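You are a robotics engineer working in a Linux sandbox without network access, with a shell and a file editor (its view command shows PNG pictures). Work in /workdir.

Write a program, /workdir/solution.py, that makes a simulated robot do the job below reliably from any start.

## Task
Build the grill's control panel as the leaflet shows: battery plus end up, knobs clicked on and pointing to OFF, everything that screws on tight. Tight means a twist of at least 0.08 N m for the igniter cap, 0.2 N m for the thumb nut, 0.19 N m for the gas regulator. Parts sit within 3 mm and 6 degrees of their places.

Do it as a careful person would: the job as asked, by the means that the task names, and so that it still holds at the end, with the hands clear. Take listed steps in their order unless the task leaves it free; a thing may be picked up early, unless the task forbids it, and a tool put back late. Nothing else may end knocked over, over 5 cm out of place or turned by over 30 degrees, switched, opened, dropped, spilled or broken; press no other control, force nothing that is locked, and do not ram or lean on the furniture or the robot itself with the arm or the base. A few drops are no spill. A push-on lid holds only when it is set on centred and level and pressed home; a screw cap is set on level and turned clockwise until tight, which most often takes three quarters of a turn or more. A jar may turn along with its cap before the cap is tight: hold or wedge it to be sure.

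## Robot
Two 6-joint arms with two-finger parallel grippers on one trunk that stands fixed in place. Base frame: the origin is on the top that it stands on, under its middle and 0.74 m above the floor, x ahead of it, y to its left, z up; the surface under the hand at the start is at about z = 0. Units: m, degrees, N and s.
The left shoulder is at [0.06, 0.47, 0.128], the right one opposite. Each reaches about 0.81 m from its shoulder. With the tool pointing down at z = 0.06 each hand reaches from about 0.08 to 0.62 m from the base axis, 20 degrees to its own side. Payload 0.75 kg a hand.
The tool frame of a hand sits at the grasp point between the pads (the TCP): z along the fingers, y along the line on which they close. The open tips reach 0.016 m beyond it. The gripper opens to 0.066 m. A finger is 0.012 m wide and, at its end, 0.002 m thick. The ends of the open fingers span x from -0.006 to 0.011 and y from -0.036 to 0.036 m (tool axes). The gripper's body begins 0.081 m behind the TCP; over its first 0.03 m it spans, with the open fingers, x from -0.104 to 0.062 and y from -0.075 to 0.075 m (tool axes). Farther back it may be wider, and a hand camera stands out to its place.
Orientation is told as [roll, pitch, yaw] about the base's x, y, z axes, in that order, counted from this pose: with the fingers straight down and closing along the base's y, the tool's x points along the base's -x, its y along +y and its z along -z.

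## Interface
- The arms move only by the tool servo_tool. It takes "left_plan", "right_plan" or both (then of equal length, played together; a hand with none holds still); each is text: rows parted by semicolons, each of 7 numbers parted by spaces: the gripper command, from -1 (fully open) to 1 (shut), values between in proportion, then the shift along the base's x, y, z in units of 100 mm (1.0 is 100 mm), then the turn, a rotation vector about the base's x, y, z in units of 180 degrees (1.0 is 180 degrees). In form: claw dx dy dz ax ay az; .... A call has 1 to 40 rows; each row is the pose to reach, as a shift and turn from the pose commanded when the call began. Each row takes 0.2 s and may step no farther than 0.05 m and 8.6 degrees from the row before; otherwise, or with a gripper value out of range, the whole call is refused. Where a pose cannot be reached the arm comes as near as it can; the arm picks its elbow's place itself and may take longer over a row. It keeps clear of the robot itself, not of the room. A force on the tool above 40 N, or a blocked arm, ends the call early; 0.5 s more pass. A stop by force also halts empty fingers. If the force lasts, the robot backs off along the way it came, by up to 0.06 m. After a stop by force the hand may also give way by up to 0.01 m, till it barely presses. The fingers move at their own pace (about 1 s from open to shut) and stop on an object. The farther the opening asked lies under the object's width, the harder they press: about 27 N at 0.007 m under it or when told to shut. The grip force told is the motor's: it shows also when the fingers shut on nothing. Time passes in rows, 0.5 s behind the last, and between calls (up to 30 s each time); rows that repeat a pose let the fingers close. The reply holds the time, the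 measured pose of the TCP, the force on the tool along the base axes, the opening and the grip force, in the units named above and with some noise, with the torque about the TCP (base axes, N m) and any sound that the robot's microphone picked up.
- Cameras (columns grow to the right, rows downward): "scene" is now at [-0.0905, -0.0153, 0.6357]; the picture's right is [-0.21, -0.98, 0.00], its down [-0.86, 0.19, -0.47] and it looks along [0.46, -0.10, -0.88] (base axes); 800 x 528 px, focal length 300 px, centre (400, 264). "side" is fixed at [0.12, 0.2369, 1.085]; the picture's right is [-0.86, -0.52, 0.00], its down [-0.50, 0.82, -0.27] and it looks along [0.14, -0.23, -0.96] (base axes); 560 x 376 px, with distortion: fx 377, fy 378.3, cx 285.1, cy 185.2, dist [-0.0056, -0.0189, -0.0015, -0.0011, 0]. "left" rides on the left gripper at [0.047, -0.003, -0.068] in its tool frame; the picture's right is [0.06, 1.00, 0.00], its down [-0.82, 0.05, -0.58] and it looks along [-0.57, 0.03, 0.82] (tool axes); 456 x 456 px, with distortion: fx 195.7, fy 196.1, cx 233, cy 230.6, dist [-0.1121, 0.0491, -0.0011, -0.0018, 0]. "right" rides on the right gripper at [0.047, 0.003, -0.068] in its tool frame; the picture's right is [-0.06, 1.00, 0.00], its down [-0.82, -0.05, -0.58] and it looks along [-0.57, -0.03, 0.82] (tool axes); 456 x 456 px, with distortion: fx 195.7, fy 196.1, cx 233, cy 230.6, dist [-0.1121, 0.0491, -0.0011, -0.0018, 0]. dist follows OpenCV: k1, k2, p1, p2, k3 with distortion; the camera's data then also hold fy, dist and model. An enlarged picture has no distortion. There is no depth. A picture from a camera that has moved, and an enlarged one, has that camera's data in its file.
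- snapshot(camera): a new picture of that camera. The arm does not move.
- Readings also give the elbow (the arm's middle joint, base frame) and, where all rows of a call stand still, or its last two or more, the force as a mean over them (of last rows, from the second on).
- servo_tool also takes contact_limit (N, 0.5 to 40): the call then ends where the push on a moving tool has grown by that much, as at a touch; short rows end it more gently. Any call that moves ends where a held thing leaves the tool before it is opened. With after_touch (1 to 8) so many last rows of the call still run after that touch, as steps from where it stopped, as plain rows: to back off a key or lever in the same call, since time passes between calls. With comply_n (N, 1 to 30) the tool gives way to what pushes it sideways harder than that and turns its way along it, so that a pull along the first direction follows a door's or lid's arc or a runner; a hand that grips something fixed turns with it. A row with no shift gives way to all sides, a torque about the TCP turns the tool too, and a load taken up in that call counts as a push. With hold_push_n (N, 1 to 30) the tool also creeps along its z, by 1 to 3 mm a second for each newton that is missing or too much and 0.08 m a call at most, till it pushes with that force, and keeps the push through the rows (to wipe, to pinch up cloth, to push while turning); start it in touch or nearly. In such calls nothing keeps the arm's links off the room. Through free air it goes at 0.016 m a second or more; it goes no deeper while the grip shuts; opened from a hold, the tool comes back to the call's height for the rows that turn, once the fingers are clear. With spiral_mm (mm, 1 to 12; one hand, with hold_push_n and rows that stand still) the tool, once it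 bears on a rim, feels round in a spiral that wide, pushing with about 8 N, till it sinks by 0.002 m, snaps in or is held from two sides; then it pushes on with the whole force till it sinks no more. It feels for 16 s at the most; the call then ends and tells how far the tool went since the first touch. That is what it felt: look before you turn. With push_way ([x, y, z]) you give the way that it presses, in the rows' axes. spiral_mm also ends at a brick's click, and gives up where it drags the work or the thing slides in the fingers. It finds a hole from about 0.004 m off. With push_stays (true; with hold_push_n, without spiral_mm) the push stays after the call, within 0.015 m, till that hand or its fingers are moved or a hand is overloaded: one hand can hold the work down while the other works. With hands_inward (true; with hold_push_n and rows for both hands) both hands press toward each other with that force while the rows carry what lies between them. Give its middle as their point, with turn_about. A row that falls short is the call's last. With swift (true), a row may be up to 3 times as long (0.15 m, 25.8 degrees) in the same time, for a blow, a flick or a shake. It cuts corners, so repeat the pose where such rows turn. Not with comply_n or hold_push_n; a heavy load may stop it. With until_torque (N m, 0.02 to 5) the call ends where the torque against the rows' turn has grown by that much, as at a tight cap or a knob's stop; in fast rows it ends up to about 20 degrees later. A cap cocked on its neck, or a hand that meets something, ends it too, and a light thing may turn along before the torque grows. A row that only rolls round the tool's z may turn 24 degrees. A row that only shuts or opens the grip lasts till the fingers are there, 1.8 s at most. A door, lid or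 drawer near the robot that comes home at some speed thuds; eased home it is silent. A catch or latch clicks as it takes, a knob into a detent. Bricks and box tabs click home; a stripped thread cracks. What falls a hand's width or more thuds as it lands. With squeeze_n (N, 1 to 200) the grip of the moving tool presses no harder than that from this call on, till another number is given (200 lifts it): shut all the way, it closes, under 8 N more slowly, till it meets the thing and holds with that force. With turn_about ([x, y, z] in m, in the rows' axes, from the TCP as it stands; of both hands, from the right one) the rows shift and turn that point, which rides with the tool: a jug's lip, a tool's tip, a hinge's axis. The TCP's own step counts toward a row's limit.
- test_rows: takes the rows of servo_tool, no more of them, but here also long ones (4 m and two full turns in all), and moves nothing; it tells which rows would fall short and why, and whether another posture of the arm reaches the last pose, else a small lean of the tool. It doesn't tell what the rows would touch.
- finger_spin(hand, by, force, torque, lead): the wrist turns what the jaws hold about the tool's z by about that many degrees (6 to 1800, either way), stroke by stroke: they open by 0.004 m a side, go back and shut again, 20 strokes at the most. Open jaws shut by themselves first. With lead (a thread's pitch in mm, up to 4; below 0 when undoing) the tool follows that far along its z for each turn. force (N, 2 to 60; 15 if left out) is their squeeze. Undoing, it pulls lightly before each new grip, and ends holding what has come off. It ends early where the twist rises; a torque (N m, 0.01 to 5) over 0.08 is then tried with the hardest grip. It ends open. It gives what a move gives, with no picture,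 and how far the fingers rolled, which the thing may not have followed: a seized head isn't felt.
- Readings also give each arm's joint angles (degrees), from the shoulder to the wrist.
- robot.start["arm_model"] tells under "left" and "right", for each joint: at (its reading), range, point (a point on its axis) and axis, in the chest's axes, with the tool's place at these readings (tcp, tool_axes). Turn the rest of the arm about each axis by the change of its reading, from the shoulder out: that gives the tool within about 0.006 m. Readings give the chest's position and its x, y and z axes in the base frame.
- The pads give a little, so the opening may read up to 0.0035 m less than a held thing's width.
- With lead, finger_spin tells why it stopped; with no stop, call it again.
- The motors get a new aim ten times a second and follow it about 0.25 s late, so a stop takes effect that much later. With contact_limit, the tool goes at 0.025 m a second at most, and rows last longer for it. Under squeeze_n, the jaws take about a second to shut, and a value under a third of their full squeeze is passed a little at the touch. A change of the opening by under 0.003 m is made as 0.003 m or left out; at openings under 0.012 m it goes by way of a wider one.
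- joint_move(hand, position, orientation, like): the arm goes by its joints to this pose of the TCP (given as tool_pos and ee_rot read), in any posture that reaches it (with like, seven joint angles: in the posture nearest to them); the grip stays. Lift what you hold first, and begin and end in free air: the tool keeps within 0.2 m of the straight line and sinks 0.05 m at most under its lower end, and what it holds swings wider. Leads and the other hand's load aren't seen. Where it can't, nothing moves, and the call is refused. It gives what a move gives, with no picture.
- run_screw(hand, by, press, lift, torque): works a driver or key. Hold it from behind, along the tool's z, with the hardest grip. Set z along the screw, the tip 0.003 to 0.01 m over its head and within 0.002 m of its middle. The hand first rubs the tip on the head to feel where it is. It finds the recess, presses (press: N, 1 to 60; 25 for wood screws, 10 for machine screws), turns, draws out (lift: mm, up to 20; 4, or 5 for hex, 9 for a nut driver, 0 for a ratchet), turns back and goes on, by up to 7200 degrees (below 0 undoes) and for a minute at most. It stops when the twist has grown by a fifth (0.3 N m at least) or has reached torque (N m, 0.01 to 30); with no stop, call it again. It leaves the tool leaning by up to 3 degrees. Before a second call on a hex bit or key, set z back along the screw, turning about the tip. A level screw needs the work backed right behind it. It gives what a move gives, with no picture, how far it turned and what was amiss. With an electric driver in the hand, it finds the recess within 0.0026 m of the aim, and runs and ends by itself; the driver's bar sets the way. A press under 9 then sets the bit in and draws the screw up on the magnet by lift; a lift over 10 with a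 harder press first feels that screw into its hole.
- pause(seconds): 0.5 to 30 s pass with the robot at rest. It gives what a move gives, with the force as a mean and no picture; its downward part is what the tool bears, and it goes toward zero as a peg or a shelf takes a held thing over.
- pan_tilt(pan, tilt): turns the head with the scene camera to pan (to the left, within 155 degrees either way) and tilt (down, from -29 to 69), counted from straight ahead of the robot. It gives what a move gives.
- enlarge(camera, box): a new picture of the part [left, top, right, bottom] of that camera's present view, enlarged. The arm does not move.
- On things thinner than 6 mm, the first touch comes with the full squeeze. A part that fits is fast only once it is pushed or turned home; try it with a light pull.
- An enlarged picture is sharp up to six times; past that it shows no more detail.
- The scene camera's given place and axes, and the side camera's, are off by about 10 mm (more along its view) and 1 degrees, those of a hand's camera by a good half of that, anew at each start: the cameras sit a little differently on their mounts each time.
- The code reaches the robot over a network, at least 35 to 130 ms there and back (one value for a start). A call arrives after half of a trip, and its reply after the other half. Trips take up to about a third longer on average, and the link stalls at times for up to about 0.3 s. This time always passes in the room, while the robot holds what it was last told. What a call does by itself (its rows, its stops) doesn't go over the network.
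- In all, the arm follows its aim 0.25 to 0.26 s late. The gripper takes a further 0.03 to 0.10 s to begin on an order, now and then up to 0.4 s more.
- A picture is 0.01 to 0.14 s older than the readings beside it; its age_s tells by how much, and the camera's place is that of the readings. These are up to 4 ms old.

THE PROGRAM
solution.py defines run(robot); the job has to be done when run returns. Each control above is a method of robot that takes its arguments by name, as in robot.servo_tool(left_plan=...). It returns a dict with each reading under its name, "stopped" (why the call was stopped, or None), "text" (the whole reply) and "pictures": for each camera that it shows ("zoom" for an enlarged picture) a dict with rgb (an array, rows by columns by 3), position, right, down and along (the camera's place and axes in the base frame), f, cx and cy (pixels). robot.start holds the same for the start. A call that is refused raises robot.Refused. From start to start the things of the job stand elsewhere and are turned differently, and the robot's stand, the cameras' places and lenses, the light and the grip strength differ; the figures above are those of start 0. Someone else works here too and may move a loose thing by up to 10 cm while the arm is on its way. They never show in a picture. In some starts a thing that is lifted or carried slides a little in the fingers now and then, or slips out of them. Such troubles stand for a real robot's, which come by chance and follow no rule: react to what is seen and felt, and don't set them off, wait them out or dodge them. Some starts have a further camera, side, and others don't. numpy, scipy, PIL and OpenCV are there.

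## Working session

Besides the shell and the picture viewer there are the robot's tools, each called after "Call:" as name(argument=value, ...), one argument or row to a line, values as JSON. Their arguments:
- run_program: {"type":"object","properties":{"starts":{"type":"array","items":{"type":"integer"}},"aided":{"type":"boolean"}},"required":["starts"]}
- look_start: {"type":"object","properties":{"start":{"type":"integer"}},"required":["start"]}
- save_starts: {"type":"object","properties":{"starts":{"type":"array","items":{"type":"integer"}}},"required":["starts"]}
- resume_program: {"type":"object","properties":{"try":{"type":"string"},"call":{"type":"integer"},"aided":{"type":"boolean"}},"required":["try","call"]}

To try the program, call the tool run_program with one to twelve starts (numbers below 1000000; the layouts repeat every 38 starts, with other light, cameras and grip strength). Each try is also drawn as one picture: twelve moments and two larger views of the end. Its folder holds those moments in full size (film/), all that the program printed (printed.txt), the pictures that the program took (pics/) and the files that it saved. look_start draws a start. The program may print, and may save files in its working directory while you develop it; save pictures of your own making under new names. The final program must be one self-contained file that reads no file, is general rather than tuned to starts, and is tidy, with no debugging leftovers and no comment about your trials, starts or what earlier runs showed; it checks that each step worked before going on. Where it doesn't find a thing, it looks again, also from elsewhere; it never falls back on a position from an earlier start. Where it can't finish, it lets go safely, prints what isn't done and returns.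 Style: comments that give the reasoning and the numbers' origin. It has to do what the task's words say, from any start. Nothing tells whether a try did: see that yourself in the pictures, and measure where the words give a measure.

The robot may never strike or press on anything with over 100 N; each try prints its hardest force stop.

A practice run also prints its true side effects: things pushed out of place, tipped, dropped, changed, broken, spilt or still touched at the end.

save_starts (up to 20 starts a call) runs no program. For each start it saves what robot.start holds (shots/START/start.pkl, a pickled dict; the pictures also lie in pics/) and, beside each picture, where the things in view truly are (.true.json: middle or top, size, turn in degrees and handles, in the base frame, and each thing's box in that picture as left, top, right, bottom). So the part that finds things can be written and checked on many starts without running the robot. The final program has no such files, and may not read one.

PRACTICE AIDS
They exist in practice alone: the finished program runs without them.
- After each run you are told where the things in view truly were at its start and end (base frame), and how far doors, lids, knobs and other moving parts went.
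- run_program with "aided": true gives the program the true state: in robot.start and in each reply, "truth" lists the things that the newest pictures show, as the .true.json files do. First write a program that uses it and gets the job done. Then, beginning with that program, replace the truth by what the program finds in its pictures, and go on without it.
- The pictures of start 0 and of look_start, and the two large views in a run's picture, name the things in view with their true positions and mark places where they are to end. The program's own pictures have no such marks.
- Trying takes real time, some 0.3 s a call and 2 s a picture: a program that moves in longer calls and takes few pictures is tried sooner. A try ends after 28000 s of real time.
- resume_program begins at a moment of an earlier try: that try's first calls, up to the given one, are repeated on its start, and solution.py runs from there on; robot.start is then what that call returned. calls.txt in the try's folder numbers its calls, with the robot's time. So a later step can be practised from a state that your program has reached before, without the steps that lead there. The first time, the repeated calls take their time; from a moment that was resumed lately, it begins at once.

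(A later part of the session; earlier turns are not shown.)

```bash
cd /workdir && cat src/p7_job.py
```

```text
# ---------------------------------------------------------------------------------------------
# Handling the parts
# ---------------------------------------------------------------------------------------------

LOOK_HEIGHT = 102.0         # a part's foot passes over the finished work at this height
SLEEVE = 6.0                # how deep a bezel reaches into the panel's hole


class Job:
    def __init__(self, robot):
        self.robot = robot
        self.bench = Bench(robot)
        self.planner = Planner(self.bench)
        self.survey = Survey(self.bench)
        self.arm = self.grip = self.thing = None        # the hand at work, its grip and its part
        self.taken = None                               # the pose that the part was taken from
        self.hold = self.gripped = None                 # the part's pose in the tool's frame: now, and at first
        self.seat = None                                # the seat that it is brought to
        self.tries = self.strokes = 0                   # how often it has been fastened, and how far screwed on
        self.doubts = []                                # what was mounted but could not be made right

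    def travel(self, arm, goal):
        load = None if self.hold is None else Shape().add(self.thing.kind.shape, self.hold)
        # A way that ends a few millimetres short of its course is simply taken up again from there.
        if not arm.follow(self.planner.route(arm, arm.tool, goal, load, but=self.thing)):
            if arm.reply["stopped"]:
                raise Setback(f"the {arm.side} arm stopped: {arm.reply['stopped']}")
            arm.run(self.planner.route(arm, arm.tool, goal, load, but=self.thing))

    def park(self, but=None):
        for arm in sorted(self.bench.arms, key=lambda each: each is not self.arm):
            if arm is not but and length(gap(arm.tool, arm.rest)) > 30:
                self.travel(arm, arm.rest)

    # Looking

    def sight(self, reach):
        """Finds the part anew with the hand's camera, within reach of where it was.
        False if it turns out to lie another way than was thought."""
        thing, kind, arm = self.thing, self.thing.kind, self.arm
        view = arm.look(carry(thing.T, kind.shape.bounds(reach)), border=0.03)
        others = self.survey.others(but=thing)
        found = near = locate(kind.shape, [thing.T], view, reach, (8, 8, 2, 0.7, 0.7, 6), others)
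        if kind.waist and (not thing.sure or near.support < 0.55):
            # From afar, a disc on its head looks much like one on its foot.
            wood = self.survey.wood(view)
            tilts = (0, 180) if near.support > 0.7 and tilt_of(near.T) < 4 else range(0, 181, 15)
            rival = recognise(kind, thing.middle, view, 20, wood, others, tilts)
            if kind.misfit(near.T, rival.T) > 4 or rival.support > near.support + 0.1:
                found = max(near, rival, key=lambda each: merit(view, kind.shape, each, wood, others))
        if found.support < 0.55:
            self.bench.loose.remove(thing)
            raise Setback(f"the {kind.name} is not where it was")
        thing.T, thing.sure = found.T, True
        return found is near

    def sight_held(self):
        """Finds how the part sits in the fingers; False if it does not show there.
        All of this is reckoned in the tool's frame."""
        arm, shape = self.arm, self.thing.kind.shape
        view = arm.look(carry(arm.tool @ self.hold, shape.bounds(8)), border=0.03)
        view.camera, fingers = arm.mount, [(fingers_shape(round(arm.width)), pose(), 1.5)]
        # A picture tells little along its line of sight, so the pose that it was gripped at weighs in.
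        found = fit(shape, self.hold, [view], (0.7, 0.3, 0.7, 0.5, 0.5, 0.7), fingers, (8, 5, 3, 2), self.gripped)
        # Between flat pads it can only slide along them and pivot about the line on which they close.
        pivots = [pose(Z * 11, Y * angle) @ pose(Z * -11) @ self.hold for angle in range(-48, 49, 6)]
        slid = locate(shape, pivots, view, 12, (4, 0.5, 4, 0.7, 8, 0.7), fingers)
        if slid.support > max(found.support + 0.08, 0.5) and abs(slid.T[1, 3] - self.hold[1, 3]) < 2.5:
            found, self.gripped = slid, slid.T
        if found.support >= 0.5:
            self.hold = found.T
        return found.support >= 0.5

    def check_hold(self):
        """Makes sure that the part still sits in the fingers about as it was meant to."""
        if not self.sight_held():
            raise Setback(f"the {self.thing.kind.name} does not show in the fingers")
        if self.thing.kind.misfit(self.hold, inv(self.grip.G)) > 12:
            raise Setback(f"the {self.thing.kind.name} has turned in the fingers")

    def sight_work(self, seat):
        """The manifold's pose as the hand's camera sees it around a seat."""
        arm, reach, expected = self.arm, max(70, self.thing.kind.radius + 20), self.bench.manifold
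        view = arm.look(carry(expected @ seat, corners((-reach, reach), (-45, 45), (-20, 30))), border=0.03)
        found = locate(self.bench.work, [expected], view, 10, (4, 4, 3, 0.4, 0.4, 0.7), self.in_the_way())
        if found.support < 0.45:
            raise Setback("the manifold is not where it was")
        return found.T

    def in_the_way(self):
        held = self.thing.T if self.hold is None else self.arm.tool @ self.hold
        return [self.arm.fingers(), (self.thing.kind.shape, held, 2)]

    def sight_seat(self, seat):
        """The pose that the part is to come to."""
        kind, mounted = self.thing.kind, self.bench.mounted
        work = self.sight_work(seat)
        if kind.onto is None:
            return work @ seat
        # The part that it goes on has about a millimetre of play in its own seat.
        host = min((each for each in mounted if each.kind is kind.onto), key=lambda each: length(gap(each.T, seat)[:2]))
        if host.kind is PANEL:
            return work @ host.T @ inv(PANEL.seats[0]) @ seat
        view = self.arm.look(carry(work @ host.T, host.kind.shape.bounds(8)), border=0.03)
        others = [(each.kind.shape, work @ each.T, 0.5) for each in mounted if each is not host]
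        found = fit(host.kind.shape, work @ host.T, [view], (1, 1, 0.3, 0.3, 0.3, 0.3), self.in_the_way() + others)
        top = carry(found.T, Z * host.kind.height)
        return shifted(work @ seat, (top - carry(work @ seat, Z * (top - (work @ seat)[:3, 3])[2])) * (1, 1, 0))

    def inspect(self, seat):
        """Looks at a part that has been let go on the work; returns its pose in the manifold's frame."""
        arm, thing, shape = self.arm, self.thing, self.thing.kind.shape
        work = self.sight_work(seat)
        view = arm.look(carry(work @ seat, shape.bounds(15)), border=0.03)
        others = [arm.fingers(), (self.bench.work, work, 0.5)]
        # On the seat's axis its height shows well; a part that hangs askew fits only when let lean.
        fits = [fit(shape, shifted(work @ seat, Z * up), [view], (0.7, 0.7, 2, lean, lean, 4), others)
                for up, lean in [(0, 0.5), (5, 0.5), (10, 0.5), (4, 5), (10, 5)]]
        found = max(fits, key=lambda each: each.support + 0.06 * (each is fits[0]))
        if found.support < 0.5:
            thing.sure = False
            raise Setback(f"the {thing.kind.name} does not show in its seat")
        thing.T = found.T
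        return inv(work) @ found.T

    def seek(self, kind):
        """Looks over the table with the hands' cameras, first around the place of the last work."""
        near = self.arm.tool[:3, 3] if self.thing is None else self.thing.T[:3, 3]
        lookouts = [(arm, hand_pose(arm.shoulder * (1, 1, 0) + euler("Z", waist) @ (reach, 0, 150), waist))
                    for arm in self.bench.arms for waist in np.linspace(arm.low[0] + 4, arm.high[0] - 4, 5)
                    for reach in (220, 380, 530)]
        self.thing = None
        for arm, T in sorted(lookouts, key=lambda each: length(each[1][:3, 3] - near)):
            T = arm.within_reach(T)
            if clearance(self.planner.cloud(), T, [hand_shape(round(OPEN))]) < 25 or not arm.can_take(T):
                continue
            self.park(but=arm)
            self.arm = arm
            self.travel(arm, T)
            views = [arm.look(carry(T, corners((-100, 90), span, [150])), border=0) for span in ((-190, 10), (-10, 190))]
            self.survey.comb(arm.look, views, np.mean([self.survey.wood(view) for view in views], axis=0))
            if any(thing.kind is kind for thing in self.bench.loose):
                return
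        raise Setback(f"no {kind.name} is to be seen")

    # Taking and setting down

    def pick(self, thing, plan):
        """Takes a part up; False if a close look calls for another plan."""
        self.arm, self.grip, self.thing = plan.grip.arm, plan.grip, thing
        arm, grip, kind, thing.T = self.arm, self.grip, thing.kind, plan.start
        arm.grip(grip.opening)
        self.travel(arm, shifted(thing.T @ grip.G, Z * (grip.clear + 8)))
        if not self.sight(20) or length(gap(plan.start, thing.T) * (1, 1, 0, 1, 1, 1)) > 15:
            return False
        arm.go(shifted(thing.T @ grip.G, Z * grip.clear), within=2)
        arm.go(shifted(thing.T @ grip.G, Z * 5), stride=15)
        if not self.sight(6):
            return False
        arm.go(thing.T @ grip.G, within=1)
        arm.grip(0)
        # The fingers bring its axis midway between them.
        self.taken, hold = thing.T, inv(arm.tool) @ thing.T
        along = Z * (carry(inv(hold), PAD)[2])
        turn = pose(turn=swing(hold[:3, 2], hold[:3, 2] * (1, 0, 1)))[:3, :3] @ hold[:3, :3]
        self.hold = self.gripped = pose(carry(hold, along) * (1, 0, 1) - turn @ along, turn)
        if abs(arm.width - grip.width) > 5:
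            self.release()
            raise Setback(f"the fingers did not close on the {kind.name} as expected")
        arm.go(shifted(arm.tool, Z * 10), stride=10)
        if not self.sight_held():
            arm.go(thing.T @ grip.G, stride=5, pressing=True)
            self.release()
            raise Setback(f"the {kind.name} does not show in the fingers")
        # Above its foot plate the arm's base stands out farther than it looks, to about 110 mm.
        outward = (thing.middle - arm.shoulder) * (1, 1, 0)
        short = 122 + min(kind.radius, 30) - length(outward)
        if short > 0:
            arm.go(shifted(arm.tool, unit(outward) * short + Z * 3), stride=10)
        return True

    def release(self):
        """Opens the fingers and lifts them off the part."""
        arm, grip = self.arm, self.grip
        arm.relax()
        self.thing.T, self.hold = arm.tool @ self.hold, None
        arm.grip(min(grip.width + 10, OPEN))
        arm.go(arm.within_reach(shifted(arm.tool, Z * grip.clear)), stride=15)

    def set_down(self, T):
        arm, thing, kind = self.arm, self.thing, self.thing.kind
        self.travel(arm, shifted(T @ self.grip.G, Z * 25))
        self.sight_held()
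        # If it has turned in the fingers, the hand makes up for that where it has the room.
        tool = T @ inv(self.hold)
        if over_table(tool, OPEN) < 1 or arm.leeway(tool) < 2:
            tool = T @ self.grip.G
            tool = shifted(tool, -Z * min(carry(tool @ self.hold, kind.skin)[:, 2].min(), carry(tool, TIPS)[:, 2].min()))
        arm.go(shifted(tool, Z * 5))
        arm.go(shifted(tool, Z * -2.5), stride=4, pressing=True)
        self.release()
        if 4 < tilt_of(thing.T) < kind.steady + 8:
            thing.T = pose(thing.middle * (1, 1, 0), pose(turn=swing(thing.T[:3, 2], Z))[:3, :3] @ thing.T[:3, :3])
        thing.sure = False
        self.sight(15)

    # Mounting

    def align(self, seat):
        """Brings the part to just above the mouth of its seat; returns the seat's pose."""
        arm, kind = self.arm, self.thing.kind
        over = shifted(self.bench.manifold @ seat, Z * (LOOK_HEIGHT - seat[2, 3])) @ inv(self.hold)
        # The part would hide its seat, so the look is taken with the part held aside.
        if kind is PANEL:
            aside = 60 * over[:3, 1] * np.sign(over[:3, 1] @ (arm.shoulder - over[:3, 3]))
        else:
            aside = -(kind.radius + 10) * unit(over[:3, 0] * (1, 1, 0))
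        self.travel(arm, arm.within_reach(shifted(over, aside)))
        self.check_hold()
        place = self.sight_seat(seat)

        top = self.tool_over(place, max(LOOK_HEIGHT - seat[2, 3], kind.mouth + 9))
        arm.run(np.vstack([arm.line(arm.tool, top), arm.line(top, self.tool_over(place, kind.mouth + 9))]), stride=20)
        self.check_hold()
        self.hover(place, kind.mouth)
        return place

    def tool_over(self, place, height):
        return self.arm.within_reach(shifted(place, Z * height) @ inv(self.hold))

    def hover(self, place, ledge):
        """Comes down to 3 mm over a ledge, again and again until the part is well centred there."""
        arm, kind = self.arm, self.thing.kind
        high, low = (self.tool_over(place, ledge + height) for height in (9, 3))
        for attempt in range(6):
            # Coming from above, all joints already lean on their friction the way they will go on.
            arm.run(np.vstack([arm.line(arm.tool, high), arm.line(high, low)]), stride=6)
            miss = gap(arm.tool @ self.hold, place)
            if length(miss[:2]) + abs(np.radians(miss[5])) * kind.radius * bool(kind.period) < 0.6 + 0.15 * attempt:
                break

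    def height_over(self, place):
        """How far the part stands above where it should come to rest."""
        return (self.arm.tool @ self.hold - place)[2, 3] - self.thing.kind.rest

    def lower(self, place, to=0.0):
        """Lowers the part until it bears on something; True if it got down to a height over its rest."""
        kind = self.thing.kind
        # The arm gives about 1 mm to each newton, so an aim 9 mm below the part presses gently.
        for height in np.maximum(np.arange(self.height_over(place) - 12, to - 16, -9), to - 4):
            self.arm.go(self.tool_over(place, kind.rest + height), stride=4, pressing=True)
            if self.height_over(place) > height + 6:
                break
        return self.height_over(place) < to + kind.slack

    def feel(self, place, to):
        """Has the robot feel for the seat in a spiral, after the part caught on its rim."""
        arm, kind = self.arm, self.thing.kind
        if self.height_over(place) > kind.mouth - kind.rest - 4:
            # It may have slid along the rim, so it starts afresh over the middle.
            for height in (6, 1):
                arm.go(self.tool_over(place, kind.mouth + height), stride=5)
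        arm.relax()
        arm.push(10, spiral_mm=3)
        return self.lower(shifted(place, gap(place, arm.tool @ self.hold)[:3] * (1, 1, 0)), to)

    def sink_sleeve(self, place):
        """Sets a bezel's sleeve into the panel's hole. A spiral would tip the bezel in the fingers,
        so where it catches it is lifted and tried a millimetre aside."""
        # It is in once the fingertips, which reach below its disc, have come down on the panel.
        tips = max(SLEEVE - carry(inv(self.hold), TIPS)[:, 2].min(), 0.5)
        for aside in (0 * X, 0 * X, X, -X, Y, -Y):
            self.hover(shifted(place, aside), SLEEVE)
            self.lower(shifted(place, aside))
            if self.height_over(place) + BEZEL.rest < tips + 1.8:
                break

    def insert(self, seat):
        """Sets the part into or onto its seat; returns the seat's pose."""
        arm, kind = self.arm, self.thing.kind
        to = SLEEVE + 9 if kind is BEZEL else 0
        for _ in range(4):
            place = self.align(seat)
            if self.lower(place, to) or self.feel(place, to) or self.feel(place, to):
                if kind is BEZEL:
                    self.sink_sleeve(place)
                return place
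            arm.relax()
            arm.go(shifted(arm.tool, Z * (kind.mouth + 5 - self.height_over(place))), stride=6)
        raise Setback(f"the {kind.name} does not go into its seat")

    def regrip(self, place, roll):
        """Lets go of a part on its thread, rolls the hand and takes hold again with the roll axis on the thread's."""
        arm = self.arm
        arm.relax()
        arm.grip(self.grip.width + 9)
        arm.roll(roll)
        turn = pose(turn=swing(arm.tool[:3, 2], -place[:3, 2]))[:3, :3] @ arm.tool[:3, :3]
        arm.go(pose(place[:3, 3] + Z * (self.grip.G[2, 3] + 1), turn), within=1)
        arm.grip(0)
        if abs(arm.width - self.grip.width) > 5:
            raise Setback(f"the {self.thing.kind.name} has come off its thread")

    def tighten(self, place, roll):
        """Turns on in small steps, from a fresh grip; returns the highest twist that was felt."""
        arm, twists = self.arm, [0.0]
        self.regrip(place, roll)
        while len(twists) < 8 and max(twists) < self.thing.kind.torque + 0.11:
            arm.roll(arm.read[5] + arm.lag[5] + 3, turn=2)
            twists.append(arm.reply[arm.side + "_torque"][2])
        return twists

    def screw(self, place):
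        """Screws the part down stroke by stroke; True if it came tight. The reading of the twist holds
        up to 0.07 N m of the wrist's friction, so that much more is asked for, and more than once."""
        arm, kind = self.arm, self.thing.kind
        if length(carry(self.hold, Z * 10)[:2]) > 3 or angle_between(self.hold[:3, 2], -Z) > 2.5:
            self.regrip(place, -168)
        for _ in range(12):
            self.strokes += 1
            if not arm.roll(168, turn=12, until_torque=0.08):
                twists = []
                for roll in (0, 20, -25, 35, -10):
                    twists.append(max(self.tighten(place, roll)))
                    if sum(twist > kind.torque + 0.1 for twist in twists) == 2:
                        break
                if max(twists) > kind.torque + 0.07:
                    return True
            self.regrip(place, -168)
        return False

    def unscrew(self, place):
        """Takes a part off its thread again, by as many strokes as it went on."""
        for _ in range(self.strokes):
            self.regrip(place, 168)
            self.arm.roll(-168, turn=12)
        self.hold = self.gripped = inv(self.arm.tool) @ shifted(place, Z * self.thing.kind.rest)
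        self.strokes = 0

    def press_home(self):
        """Presses a knob on, harder each time; True once it has clicked."""
        for force in (20, 25, 30):
            self.arm.relax()
            self.arm.push(force)
            if self.arm.clicked:
                return True
        return False

    def fasten(self, place):
        """Makes the part fast if it is of such a kind, lets go and looks whether it sits as it should."""
        thing, kind, seat = self.thing, self.thing.kind, self.seat
        self.tries += bool(kind.torque or kind.clicks)
        try:
            fast = self.screw(place) if kind.torque else self.press_home() if kind.clicks else True
        finally:
            self.release()
        found = self.inspect(seat)
        seated = length(gap(seat, found)[:2]) < 2.5 and gap(seat, found)[2] < 4 and kind.misfit(seat, found) < 5
        if not (seated and fast):
            trouble = f"the {kind.name} " + ("is not fast" if seated else "does not sit in its place")
            if self.tries < 3:
                raise Setback(trouble)
            self.doubts.append(trouble)
        self.bench.loose.remove(thing)
        self.bench.mounted.append(Thing(kind, found))
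        self.bench.work = Shape().add(self.bench.work, pose()).add(kind.shape, found)
        self.tries = self.strokes = 0

    def refasten(self):
        """Takes hold again of a part that is on its thread or stem. To lift it would be to lift the work."""
        arm, grip, kind, seat = self.arm, self.grip, self.thing.kind, self.seat
        arm.grip(grip.opening)
        self.travel(arm, arm.within_reach(shifted(self.bench.manifold @ seat @ grip.G, Z * (grip.clear + kind.rest))))
        tries, self.tries = self.tries, 0
        off = gap(seat, self.inspect(seat))
        if length(off[:2]) > 4 or off[2] > kind.mouth - 2:
            raise Setback(f"the {kind.name} has come off")
        self.tries, place = tries, shifted(self.thing.T, -Z * off[2])
        arm.go(self.thing.T @ grip.G, within=1)
        arm.grip(0)
        self.hold = self.gripped = inv(arm.tool) @ self.thing.T
        if kind.torque and off[2] >= 4:
            # It may have gone on askew.
            self.unscrew(place)
            place = self.insert(seat)
        self.fasten(place)

    # The whole job

    def fill(self, kind, seat):
        """Brings a part of a kind to a seat, in as many moves as that takes."""
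        if self.tries:
            return self.refasten()
        for _ in range(20):
            if not any(thing.kind is kind for thing in self.bench.loose):
                self.seek(kind)
            plans = {thing: self.planner.plan(thing, seat) for thing in self.bench.loose if thing.kind is kind}
            # One that lies on the work comes first, since it may be in the seat's way.
            thing = min(plans, key=lambda each: plans[each].cost - 1000 * each.raised)
            plan = plans[thing]
            if plan.grip is None:
                raise Setback(f"no hand can take the {kind.name}")
            self.park(but=plan.grip.arm)
            if all(plan.grip.arm.can_take(T @ plan.grip.G) for T in (plan.start, plan.end)) and self.pick(thing, plan):
                if plan.final:
                    self.seat, self.arm.clicked = inv(self.bench.manifold) @ plan.end, False
                    return self.fasten(self.insert(self.seat))
                self.set_down(plan.end)
        raise Setback(f"the {kind.name} cannot be brought to its seat")

    def prepare(self):
        self.bench.calibrate()
        self.bench.spot_leaflet()
        self.survey.run()

    def clear_hands(self):
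        """Sets down what is held, on a free place, and takes both arms aside."""
        if self.hold is not None and self.arm.width < 2:
            self.bench.loose.remove(self.thing)
            self.hold, self.tries = None, 0
        if self.hold is not None:
            self.tries = 0
            _, there = self.planner.berth(self.thing.kind, self.grip, self.taken, self.planner.cloud(but=self.thing))
            self.set_down(self.taken if there is None else there)
        self.park()

    def let_go(self):
        """The last resort: lowers what is still held until it touches something, and opens the hand."""
        if self.hold is not None:
            arm = self.arm
            drop = lowest_point(arm.tool @ self.hold, [self.thing.kind.shape])
            arm.follow(arm.line(arm.tool, shifted(arm.tool, -Z * drop)), stride=5, contact_limit=8)
            self.release()

    def recover(self):
        self.clear_hands()
        self.bench.check_manifold()
        self.survey.run()

    def build(self):
        """Goes through the leaflet's steps. Whatever goes wrong, it takes stock anew and tries the step again."""
        setbacks = collections.Counter()
        troubled = False
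        while len(self.bench.mounted) < len(STEPS):
            done = len(self.bench.mounted)
            try:
                if self.bench.leaflet is None:
                    self.prepare()
                elif troubled:
                    self.recover()
                troubled = False
                self.fill(*STEPS[done])
            except Exception:
                setbacks[done] += 1
                troubled = True
                if setbacks[done] > 7:
                    raise


def run(robot):
    job = Job(robot)
    for step in (job.build, job.clear_hands, job.let_go):
        try:
            step()
        except Exception as reason:
            print(f"Given up, because {reason}.")
    for doubt in job.doubts:
        print(f"Not right: {doubt}.")
    left = [kind.name for kind, _ in STEPS[len(job.bench.mounted):]]
    print(f"Not done: {', '.join(left)}." if left else "All parts are mounted.")
```

```bash
cd /workdir && cat src/p6_plan.py src/p4_bench.py
```

```text
# ---------------------------------------------------------------------------------------------
# Planning: which hand, which grip, and by which way
# ---------------------------------------------------------------------------------------------

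TRAVEL_HEIGHT = 115.0       # the finished work is under 100 mm high
RELAY = 60.0                # a grip that costs more is weighed against setting the part down between
TILTS = range(-45, 46, 5)
PAD, TIPS = (3, 0, 11), [(-2, 0, 16), (8, 0, 16)]       # the middle and the end of the pads, in the tool's frame

# The part is taken at pose start and brought to pose end, which is its seat if the plan is final.
Plan = collections.namedtuple("Plan", "cost grip start end final")
NO_PLAN = Plan(np.inf, None, None, None, False)


def cheapest(plans):
    return min(plans, key=lambda plan: plan.cost, default=NO_PLAN)


class Grip:
    """How a hand takes a part. G: the tool's pose in the part's frame; clear: the rise that takes the fingers off it."""

    def __init__(self, arm, G, width, clear, cost, spare=20):
        self.arm, self.G, self.width, self.clear, self.cost = arm, G, width, clear, cost
        self.opening = min(width + spare, OPEN)


def standing_grip(arm, kind, tilt, yaw, width, tip, cost=0):
    turn = hand_pose((0, 0, 0), yaw, tilt)
    # The middle of the pads lies off the roll axis; a part that is to spin belongs on the axis.
    pad = carry(turn, (1, 0, 11) if kind.torque and not tilt else PAD)
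    G = shifted(turn, (-pad[0], -pad[1], tip - carry(turn, TIPS)[:, 2].min()))
    return Grip(arm, G, width, kind.height - tip + 8, cost + tilt ** 2 / 40)


def clearance(cloud, T, shapes):
    """How near the shapes, given in the frame T, come to the cloud's points."""
    least = 30.0
    for shape in shapes:
        box = carry(T, shape.bounds(least))
        near = np.all([(axis > low) & (axis < high) for axis, low, high in zip(cloud.T, box.min(0), box.max(0))], 0)
        if near.any():
            least = min(least, shape.distance(carry(inv(T), cloud[near])).min())
    return least


def lowest_point(T, shapes):
    return min(carry(T, np.vstack(shape.hulls))[:, 2].min() for shape in shapes)


def over_table(T, opening):
    """The room under the hand's body, less 5 mm for the arm's faults; none if the fingers would dig in."""
    heights = [carry(T, hull)[:, 2].min() for hull in hand_shape(round(opening)).hulls]
    return min(heights[4:]) - 5 if min(heights[:4]) > -1.5 else 0


def strain(arm, poses, rise):
    """A cost for working near the joints' limits, at the poses and on the way down to them."""
    leeway = np.minimum(arm.leeway(poses), arm.leeway(pose(Z * rise) @ poses))
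    room = arm.base_room(poses)
    return np.where((leeway > 2) & (room > -20), 60 / np.maximum(leeway, 2) + np.maximum(0, 12 - room) ** 2 / 15, np.inf)


class Planner:
    def __init__(self, bench):
        self.bench = bench

    def cloud(self, but=None):
        return np.asfortranarray(np.vstack([carry(T, shape.cloud) for shape, T in self.bench.scenery(but)]))

    def best_turn(self, grip, parts, rise, opening, cloud):
        """Of a part's like poses, the one at which the hand works with most ease: (cost, pose)."""
        tools = parts @ grip.G
        strains = strain(grip.arm, tools, rise)
        hand = hand_shape(round(opening))
        best = np.inf, None
        for k in np.argsort(strains):
            if strains[k] >= best[0]:
                break
            if any(length(gap(tools[k], T) / (15, 15, 200, 3, 3, 3)) < 1 for T in grip.arm.refused):
                continue
            room = min(over_table(tools[k], opening),
                       *(clearance(cloud, shifted(tools[k], Z * up), [hand]) for up in (0, rise)))
            if room > 1 and strains[k] + 40 / room < best[0]:
                best = strains[k] + 40 / room, parts[k]
        return best

    def plan(self, thing, seat):
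        """The next move for a part: to its seat if that can be done at once, else to a better place or pose."""
        cloud, tilt = self.cloud(but=thing), tilt_of(thing.T)
        best = self.mounting(thing, seat, cloud) if tilt < 30 else NO_PLAN
        if tilt > 8 or best.grip is None:
            best = cheapest([best, self.righting(thing, cloud)])
        return best if best.grip else self.righting(thing, cloud, rolls=(-36, -24, -12, 12, 24, 36))

    def mounting(self, thing, seat, cloud):
        kind, starts, ends, plans = thing.kind, {}, {}, []
        grips = [(tilt, standing_grip(arm, kind, tilt, *way))
                 for tilt in TILTS for arm in self.bench.arms for way in kind.grips]
        for tilt, grip in sorted(grips, key=lambda each: each[1].cost):
            if cheapest(plans).cost < min(2 * grip.cost + 8, RELAY):
                break
            start = self.best_turn(grip, thing.T @ kind.turns, grip.clear, grip.opening, cloud)
            end = (np.inf, None) if kind.torque and tilt else self.best_turn(
                grip, self.bench.manifold @ seat @ kind.turns, kind.mouth + 10, grip.width + 10, cloud)
            plans.append(Plan(2 * grip.cost + start[0] + end[0], grip, start[1], end[1], True))
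            for options, (cost, T) in ((starts, start), (ends, end)):
                if cost + grip.cost < options.get((grip.arm, tilt), [np.inf])[0]:
                    options[grip.arm, tilt] = cost + grip.cost, grip, T
        if cheapest(plans).cost > RELAY and starts and ends:
            plans += self.relays(kind, list(starts.values()), list(ends.values()), cloud)
        return cheapest(plan for plan in plans if np.isfinite(plan.cost))

    def free_spots(self, points, cloud):
        """Poses all over the table (spots by turns), and the room that they leave around the given points."""
        floor = np.full((160, 280), 255, np.uint8)      # 5 mm cells
        origin = np.array([-50, -700])
        cells = np.round((cloud[cloud[:, 2] < TRAVEL_HEIGHT, :2] - origin) / 5).astype(int)
        floor[tuple(np.clip(cells, 0, np.array(floor.shape) - 1).T)] = 0
        free = 5 * cv2.distanceTransform(floor, cv2.DIST_L2, 5)
        spots = np.array([pose((x, y, 0)) for x in range(140, 541, 20) for y in range(-420, 421, 20)])
        spots = spots[:, None] @ np.array([pose(turn=Z * yaw) for yaw in ALL_ROUND])
        foot = points[::len(points) // 80 + 1, :2]
        cells = np.round((spots[..., :2, :2] @ foot.T + spots[..., :2, 3:] - origin[:, None]) / 5).astype(int)
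        return spots, free[np.clip(cells[..., 0, :], 0, 159), np.clip(cells[..., 1, :], 0, 279)].min(-1)

    def relays(self, kind, starts, ends, cloud):
        """Plans that set the part down on a free place, from where another grip can mount it."""
        spots, room = self.free_spots(kind.shape.cloud, cloud)
        usable = room > 10
        if not usable.any():
            return []
        choices = []
        for options in (starts, ends):
            costs = np.full((len(options), *usable.shape), np.inf)
            for row, (cost, grip, _) in zip(costs, options):
                row[usable] = cost + grip.cost + strain(grip.arm, spots[usable] @ grip.G, grip.clear)
            choices.append(costs if kind.period else costs.min(2, keepdims=True))
        bound = choices[0].min(0) + choices[1].min(0) + 400 / np.maximum(room if kind.period else room[:, :1], 1)
        plans = []
        for spot, yaw in zip(*np.unravel_index(np.argsort(bound, axis=None)[:40], bound.shape)):
            legs = []
            for options, costs in zip((starts, ends), choices):
                cost, grip, T = options[np.argmin(costs[:, spot, yaw])]
                ease, there = self.best_turn(grip, spots[spot, yaw] @ kind.turns, grip.clear, grip.opening, cloud)
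                legs.append((cost + grip.cost + ease, grip, T, there))
            if np.isfinite(bound[spot, yaw]):
                plans.append(Plan(legs[0][0] + legs[1][0] + 400 / room[spot, yaw], *legs[0][1:], False))
        return plans

    def berth(self, kind, grip, R, cloud):
        """A free place to set a part down, turned like R but for its heading, where the hand can also
        take it again: from above if it settles on its foot, else leaning toward its top. (cost, pose)."""
        T = kind.lying(R)
        spots, room = self.free_spots(carry(T, kind.shape.cloud), cloud)
        spots, room = spots[room > 10], room[room > 10]
        lean, heading = 45 * (tilt_of(T) > kind.steady + 10), np.degrees(np.arctan2(T[1, 2], T[0, 2]))
        again = [hand_pose(Z * 25, heading, lean), hand_pose(Z * 25, heading + 180, -lean)]
        costs = np.min([strain(grip.arm, spots @ tool, 50) for tool in again], axis=0) + 1500 / room
        order = np.argsort(costs + strain(grip.arm, spots @ T @ grip.G, grip.clear))
        options = [(np.inf, None)]
        for k in order[:30]:
            ease, there = self.best_turn(grip, (spots[k] @ T)[None], grip.clear, grip.opening, cloud)
            options.append((costs[k] + ease, there))
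        return min(options, key=lambda each: each[0])

    def waist_grips(self, thing, rolls):
        """Grips square to a part's axis, however it lies: (G, spare opening, cost, lean, the level line to turn it about)."""
        kind, T = thing.kind, thing.T
        width, height = kind.waist
        axis, floor = T[:3, 2], carry(T, kind.skin)[:, 2].min()
        heading = np.degrees(np.arctan2(axis[1], axis[0]))
        headings = ALL_ROUND if abs(axis[2]) > 0.99 else (heading, heading + 180)
        for heading, lean, roll, spare in itertools.product(headings, range(-60, 61, 3), rolls, (20, 9)):
            level = hand_pose((0, 0, 0), heading, lean)
            tool = pose(turn=axis * roll) @ level
            tool = shifted(tool, carry(T, Z * height) - carry(tool, PAD))
            # The pads are 10 mm wide, so they may sit up to 5 mm high to keep off the table.
            opening = min(width + spare, OPEN)
            lift = max(0, floor + 1.5 - carry(tool, np.vstack(hand_shape(round(opening)).hulls[:4]))[:, 2].min())
            if lift < 5 and over_table(shifted(tool, Z * lift), opening) > 1:
                cost = (lean ** 2 + 4 * roll ** 2) / 80 + 25 * (spare < 20)
                yield inv(T) @ shifted(tool, Z * lift), spare, cost, lean, level[:3, 1]

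    def righting(self, thing, cloud, rolls=(0,)):
        """Takes a part by its waist, the hand leaning one way, and sets it down leaning the other way.
        That turns it by up to 90 degrees: onto its foot, or from its head onto its side."""
        kind, T, plans = thing.kind, thing.T, []
        for G, spare, cost, lean, line in self.waist_grips(thing, rolls) if kind.waist else ():
            tilt = np.degrees(np.arctan2(np.cross(Z, T[:3, 2]) @ line, T[2, 2]))
            goals = [(share * kind.steady, 25 * share ** 2) for share in (-1, -0.5, 0, 0.5, 1)]
            goals += [(goal, 100 + 2 * (abs(goal) - 90)) for goal in (-96, -90, 90, 96) if abs(tilt) > 110]
            goals += [(tilt, 400)]      # merely carried to where it is easier to turn
            for goal, extra in goals:
                turn = wrap(goal - tilt)
                R = pose(turn=line * turn) @ T
                if abs(lean + turn) <= 60 and over_table(kind.lying(R) @ G, kind.waist[0] + 10) > 1:
                    grips = [Grip(arm, G, kind.waist[0], max(kind.height, 2 * kind.radius), 0, spare) for arm in self.bench.arms]
                    plans += [Plan(cost + extra + (lean + turn) ** 2 / 80, grip, T, R, False) for grip in grips]
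        taken = []
        for plan in sorted(plans, key=lambda each: each.cost):
            if plan.cost > cheapest(taken).cost + 20:
                break
            ease, _ = self.best_turn(plan.grip, T[None], plan.grip.clear, plan.grip.opening, cloud)
            room = over_table(kind.lying(plan.end) @ plan.grip.G, kind.waist[0] + 10)
            taken.append(plan._replace(cost=plan.cost + ease + 40 / room))
        for plan in sorted(taken, key=lambda each: each.cost)[:8]:
            cost, there = self.berth(kind, plan.grip, plan.end, cloud) if np.isfinite(plan.cost) else (np.inf, None)
            if np.isfinite(cost):
                return plan._replace(cost=plan.cost + cost + RELAY, end=there)
        return NO_PLAN

    def rise(self, arm, T, shapes):
        """Poses from T straight up to the travel height."""
        poses = [T]
        while lowest_point(poses[-1], shapes) < TRAVEL_HEIGHT:
            poses.append(arm.within_reach(shifted(T, Z * 4 * len(poses))))
        return poses

    def route(self, arm, start, goal, load=None, but=None):
        """Joint readings that lead up, over and down to the goal, clear of everything."""
        shapes = [hand_shape(round(arm.width))] + ([load] if load else [])
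        up, down = self.rise(arm, start, shapes), self.rise(arm, goal, shapes)[::-1]
        ends = arm.joints(np.array([up[-1], down[0]]))
        # Where the direct way is not clear, the hand turns over the open middle of its own side.
        inward = np.sign(-arm.shoulder[1])
        middle = [arm.place((45 * inward, 0, 90, 0, 90, roll)) for roll in ends[:, 5]]
        middle = [pose(T[:3, 3] * (1, 1, 0) + 220 * Z, T[:3, :3]) for T in middle]
        cloud, routes = self.cloud(but), []
        for vias in ([], middle[:1], middle[1:], middle):
            stops = [up[-1], *vias, down[0]]
            over = np.vstack([arm.sweep(a, b) for a, b in zip(stops, stops[1:])])
            poses = arm.place(over[::2] + arm.error)
            room = min(min(clearance(cloud, T, shapes), lowest_point(T, shapes) - 80) for T in poses)
            routes.append((room, over))
            if room > 14:
                break
        room, over = max(routes, key=lambda each: each[0])
        if room < 2:
            raise Setback(f"there is no clear way for the {arm.side} arm")
        return np.vstack([arm.readings_for(np.array(up)), over, arm.readings_for(np.array(down))])


# ---------------------------------------------------------------------------------------------
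# The bench: where the manifold is, and how far the arms and cameras are off
# ---------------------------------------------------------------------------------------------

# How far each joint may read off: these make up the 2 to 6 degrees that the tool is said to be off.
JOINT_SPREAD = np.array([1.0, 0.7, 0.8, 2.2, 1.5, 3.0])


class Bench:
    def __init__(self, robot):
        self.robot = robot
        self.arms = [Arm(robot, side) for side in ("left", "right")]
        self.head = Head(robot)
        self.random = np.random.default_rng(0)
        self.manifold = self.leaflet = None
        self.loose = []                     # things on the table
        self.mounted = []                   # things on the manifold, with poses in its frame
        self.work = MANIFOLD                # the manifold with all that is on it

    def scenery(self, but=None):
        """Everything that stands about, as (shape, pose)."""
        return [(self.work, self.manifold), (LEAFLET, self.leaflet), (ROBOT, pose())] + [
            (thing.kind.shape, thing.T) for thing in self.loose if thing is not but]

    def spot_manifold(self):
        """Finds the manifold in a wide picture, however it is turned."""
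        view = self.head.look(corners((150, 520), (-380, 420), [0]))
        guesses = [pose((330, y, 0), Z * yaw) for y in (-120, 20, 160) for yaw in range(0, 360, 3)]
        rough = locate(self.work, guesses, view, 130, (20, 20, 10, 1, 1, 5), tries=5)
        view = self.head.look(carry(rough.T, MANIFOLD.bounds(25)))
        found = locate(self.work, [spun(rough.T, yaw) for yaw in (-2, 0, 2)], view, 25, (20, 20, 10, 1, 1, 5))
        if found.support < 0.45:
            raise Setback("the manifold is not to be seen")
        # The camera's height is off, the table's is not: slide the manifold along the line of sight onto it.
        self.manifold = pose(view.at_height(view.project(found.T[:3, 3]), 0), Z * yaw_of(found.T))
        return view, found.T

    def check_manifold(self):
        """Looks whether the manifold still stands where it stood, and follows it if not."""
        view = self.head.look(carry(self.manifold, self.work.bounds(40)))
        found = locate(self.work, [self.manifold], view, 6, (5, 5, 1, 0.2, 0.2, 1))
        if found.support < 0.5:
            self.spot_manifold()
        elif np.abs(gap(self.manifold, found.T)[[0, 1, 5]] * (1, 1, 3)).max() > 3:
            self.manifold = pose(found.T[:3, 3] * (1, 1, 0), Z * yaw_of(found.T))

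    def spot_leaflet(self):
        view = self.head.look(carry(self.manifold, corners((-340, 340), (150, 450), (0, 270))))
        guesses = [self.manifold @ pose((x, 250, 0), Z * yaw) for x in (-100, 100) for yaw in range(-30, 31, 2)]
        self.leaflet = locate(LEAFLET, guesses, view, 120, (20, 20, 3, 1, 1, 4)).T

    def viewpoints(self, arm):
        """Four poses well above the manifold that see much of it and differ in every joint."""
        along = carry(self.manifold, corners(np.linspace(-200, 200, 11), [0], [30]))
        chosen = []
        for wanted in [(0, 0, 190), (75, 20, 150), (-75, -10, 150), (0, -20, 140)]:
            roll, tilt, height = wanted
            options = []
            for x, y in itertools.product(range(-180, 181, 45), range(-120, 61, 30)):
                at = carry(self.manifold, (x, y, height))
                T = hand_pose(at, roll + yaw_of(self.manifold) + 90, tilt)
                if arm.leeway(T) > 8 and length((at - arm.shoulder)[:2]) > 260:
                    p = carry(inv(T @ arm.mount), along)
                    u, v = p[:, 0] / p[:, 2], p[:, 1] / p[:, 2]
                    seen = (p[:, 2] > 0) & (np.abs(u) < 0.9) & (v > -0.9) & ((v < -0.2) | (np.abs(u) < 0.3))
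                    options.append(((seen / p[:, 2]).sum(), T))
            chosen += [max(options, key=lambda each: each[0])[1]] if options else []
        return chosen

    def calibrate(self):
        """Solves for both arms' joint errors and the manifold's place, from its pose in several pictures."""
        for arm in self.arms:
            arm.run(arm.sweep(arm.tool, arm.rest))
            arm.find_camera()
        head_view, in_head_view = self.spot_manifold()
        spotted, sights = self.manifold, []
        spread = np.r_[JOINT_SPREAD, JOINT_SPREAD, 15, 15, 1.5]
        state, covariance = np.zeros(15), np.diag(spread ** 2)

        def manifold_at(x):
            return moved(spotted, np.r_[x[12:14], 0, 0, 0, x[14]])

        def camera_at(x, k, read):
            return self.arms[k].place(read + x[6 * k:6 * k + 6]) @ self.arms[k].mount

        def misses(x):
            # A sight is good to about 1 mm and a third of a degree.
            return np.concatenate([x / spread] + [
                gap(manifold_at(x) @ near, camera_at(x, k, read) @ seen @ near) * np.repeat((1, 3), 3)
                for k, read, seen, near in sights])

        for k, arm in enumerate(self.arms):
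            count = len(sights)
            for T in self.viewpoints(arm):
                arm.run(arm.sweep(arm.tool, T))
                view = arm.look(carry(self.manifold, MANIFOLD.bounds(10)))
                guesses = [view.camera @ inv(camera_at(x, k, arm.read)) @ manifold_at(x)
                           for x in self.random.multivariate_normal(state, covariance, 40)]
                found = locate(MANIFOLD, guesses, view, 30, (15, 15, 15, 5, 5, 5), [arm.fingers()], tries=4)
                if found.support < 0.55:
                    continue
                near = pose((np.clip(carry(inv(found.T), view.camera[:3, 3])[0], -150, 150), 0, 30))
                sights.append((k, arm.read, inv(view.camera) @ found.T, near))
                solved = least_squares(misses, state, loss="soft_l1", f_scale=2)
                state, covariance = solved.x, np.linalg.inv(solved.jac.T @ solved.jac)
                self.manifold = manifold_at(state)
                self.arms[0].error, self.arms[1].error = state[:6], state[6:12]
            arm.run(arm.sweep(arm.tool, arm.rest))
            if len(sights) < count + 2:
                raise Setback(f"the {arm.side} camera does not show the manifold clearly")
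        self.head.find_camera(head_view, MANIFOLD, self.manifold, in_head_view)
```

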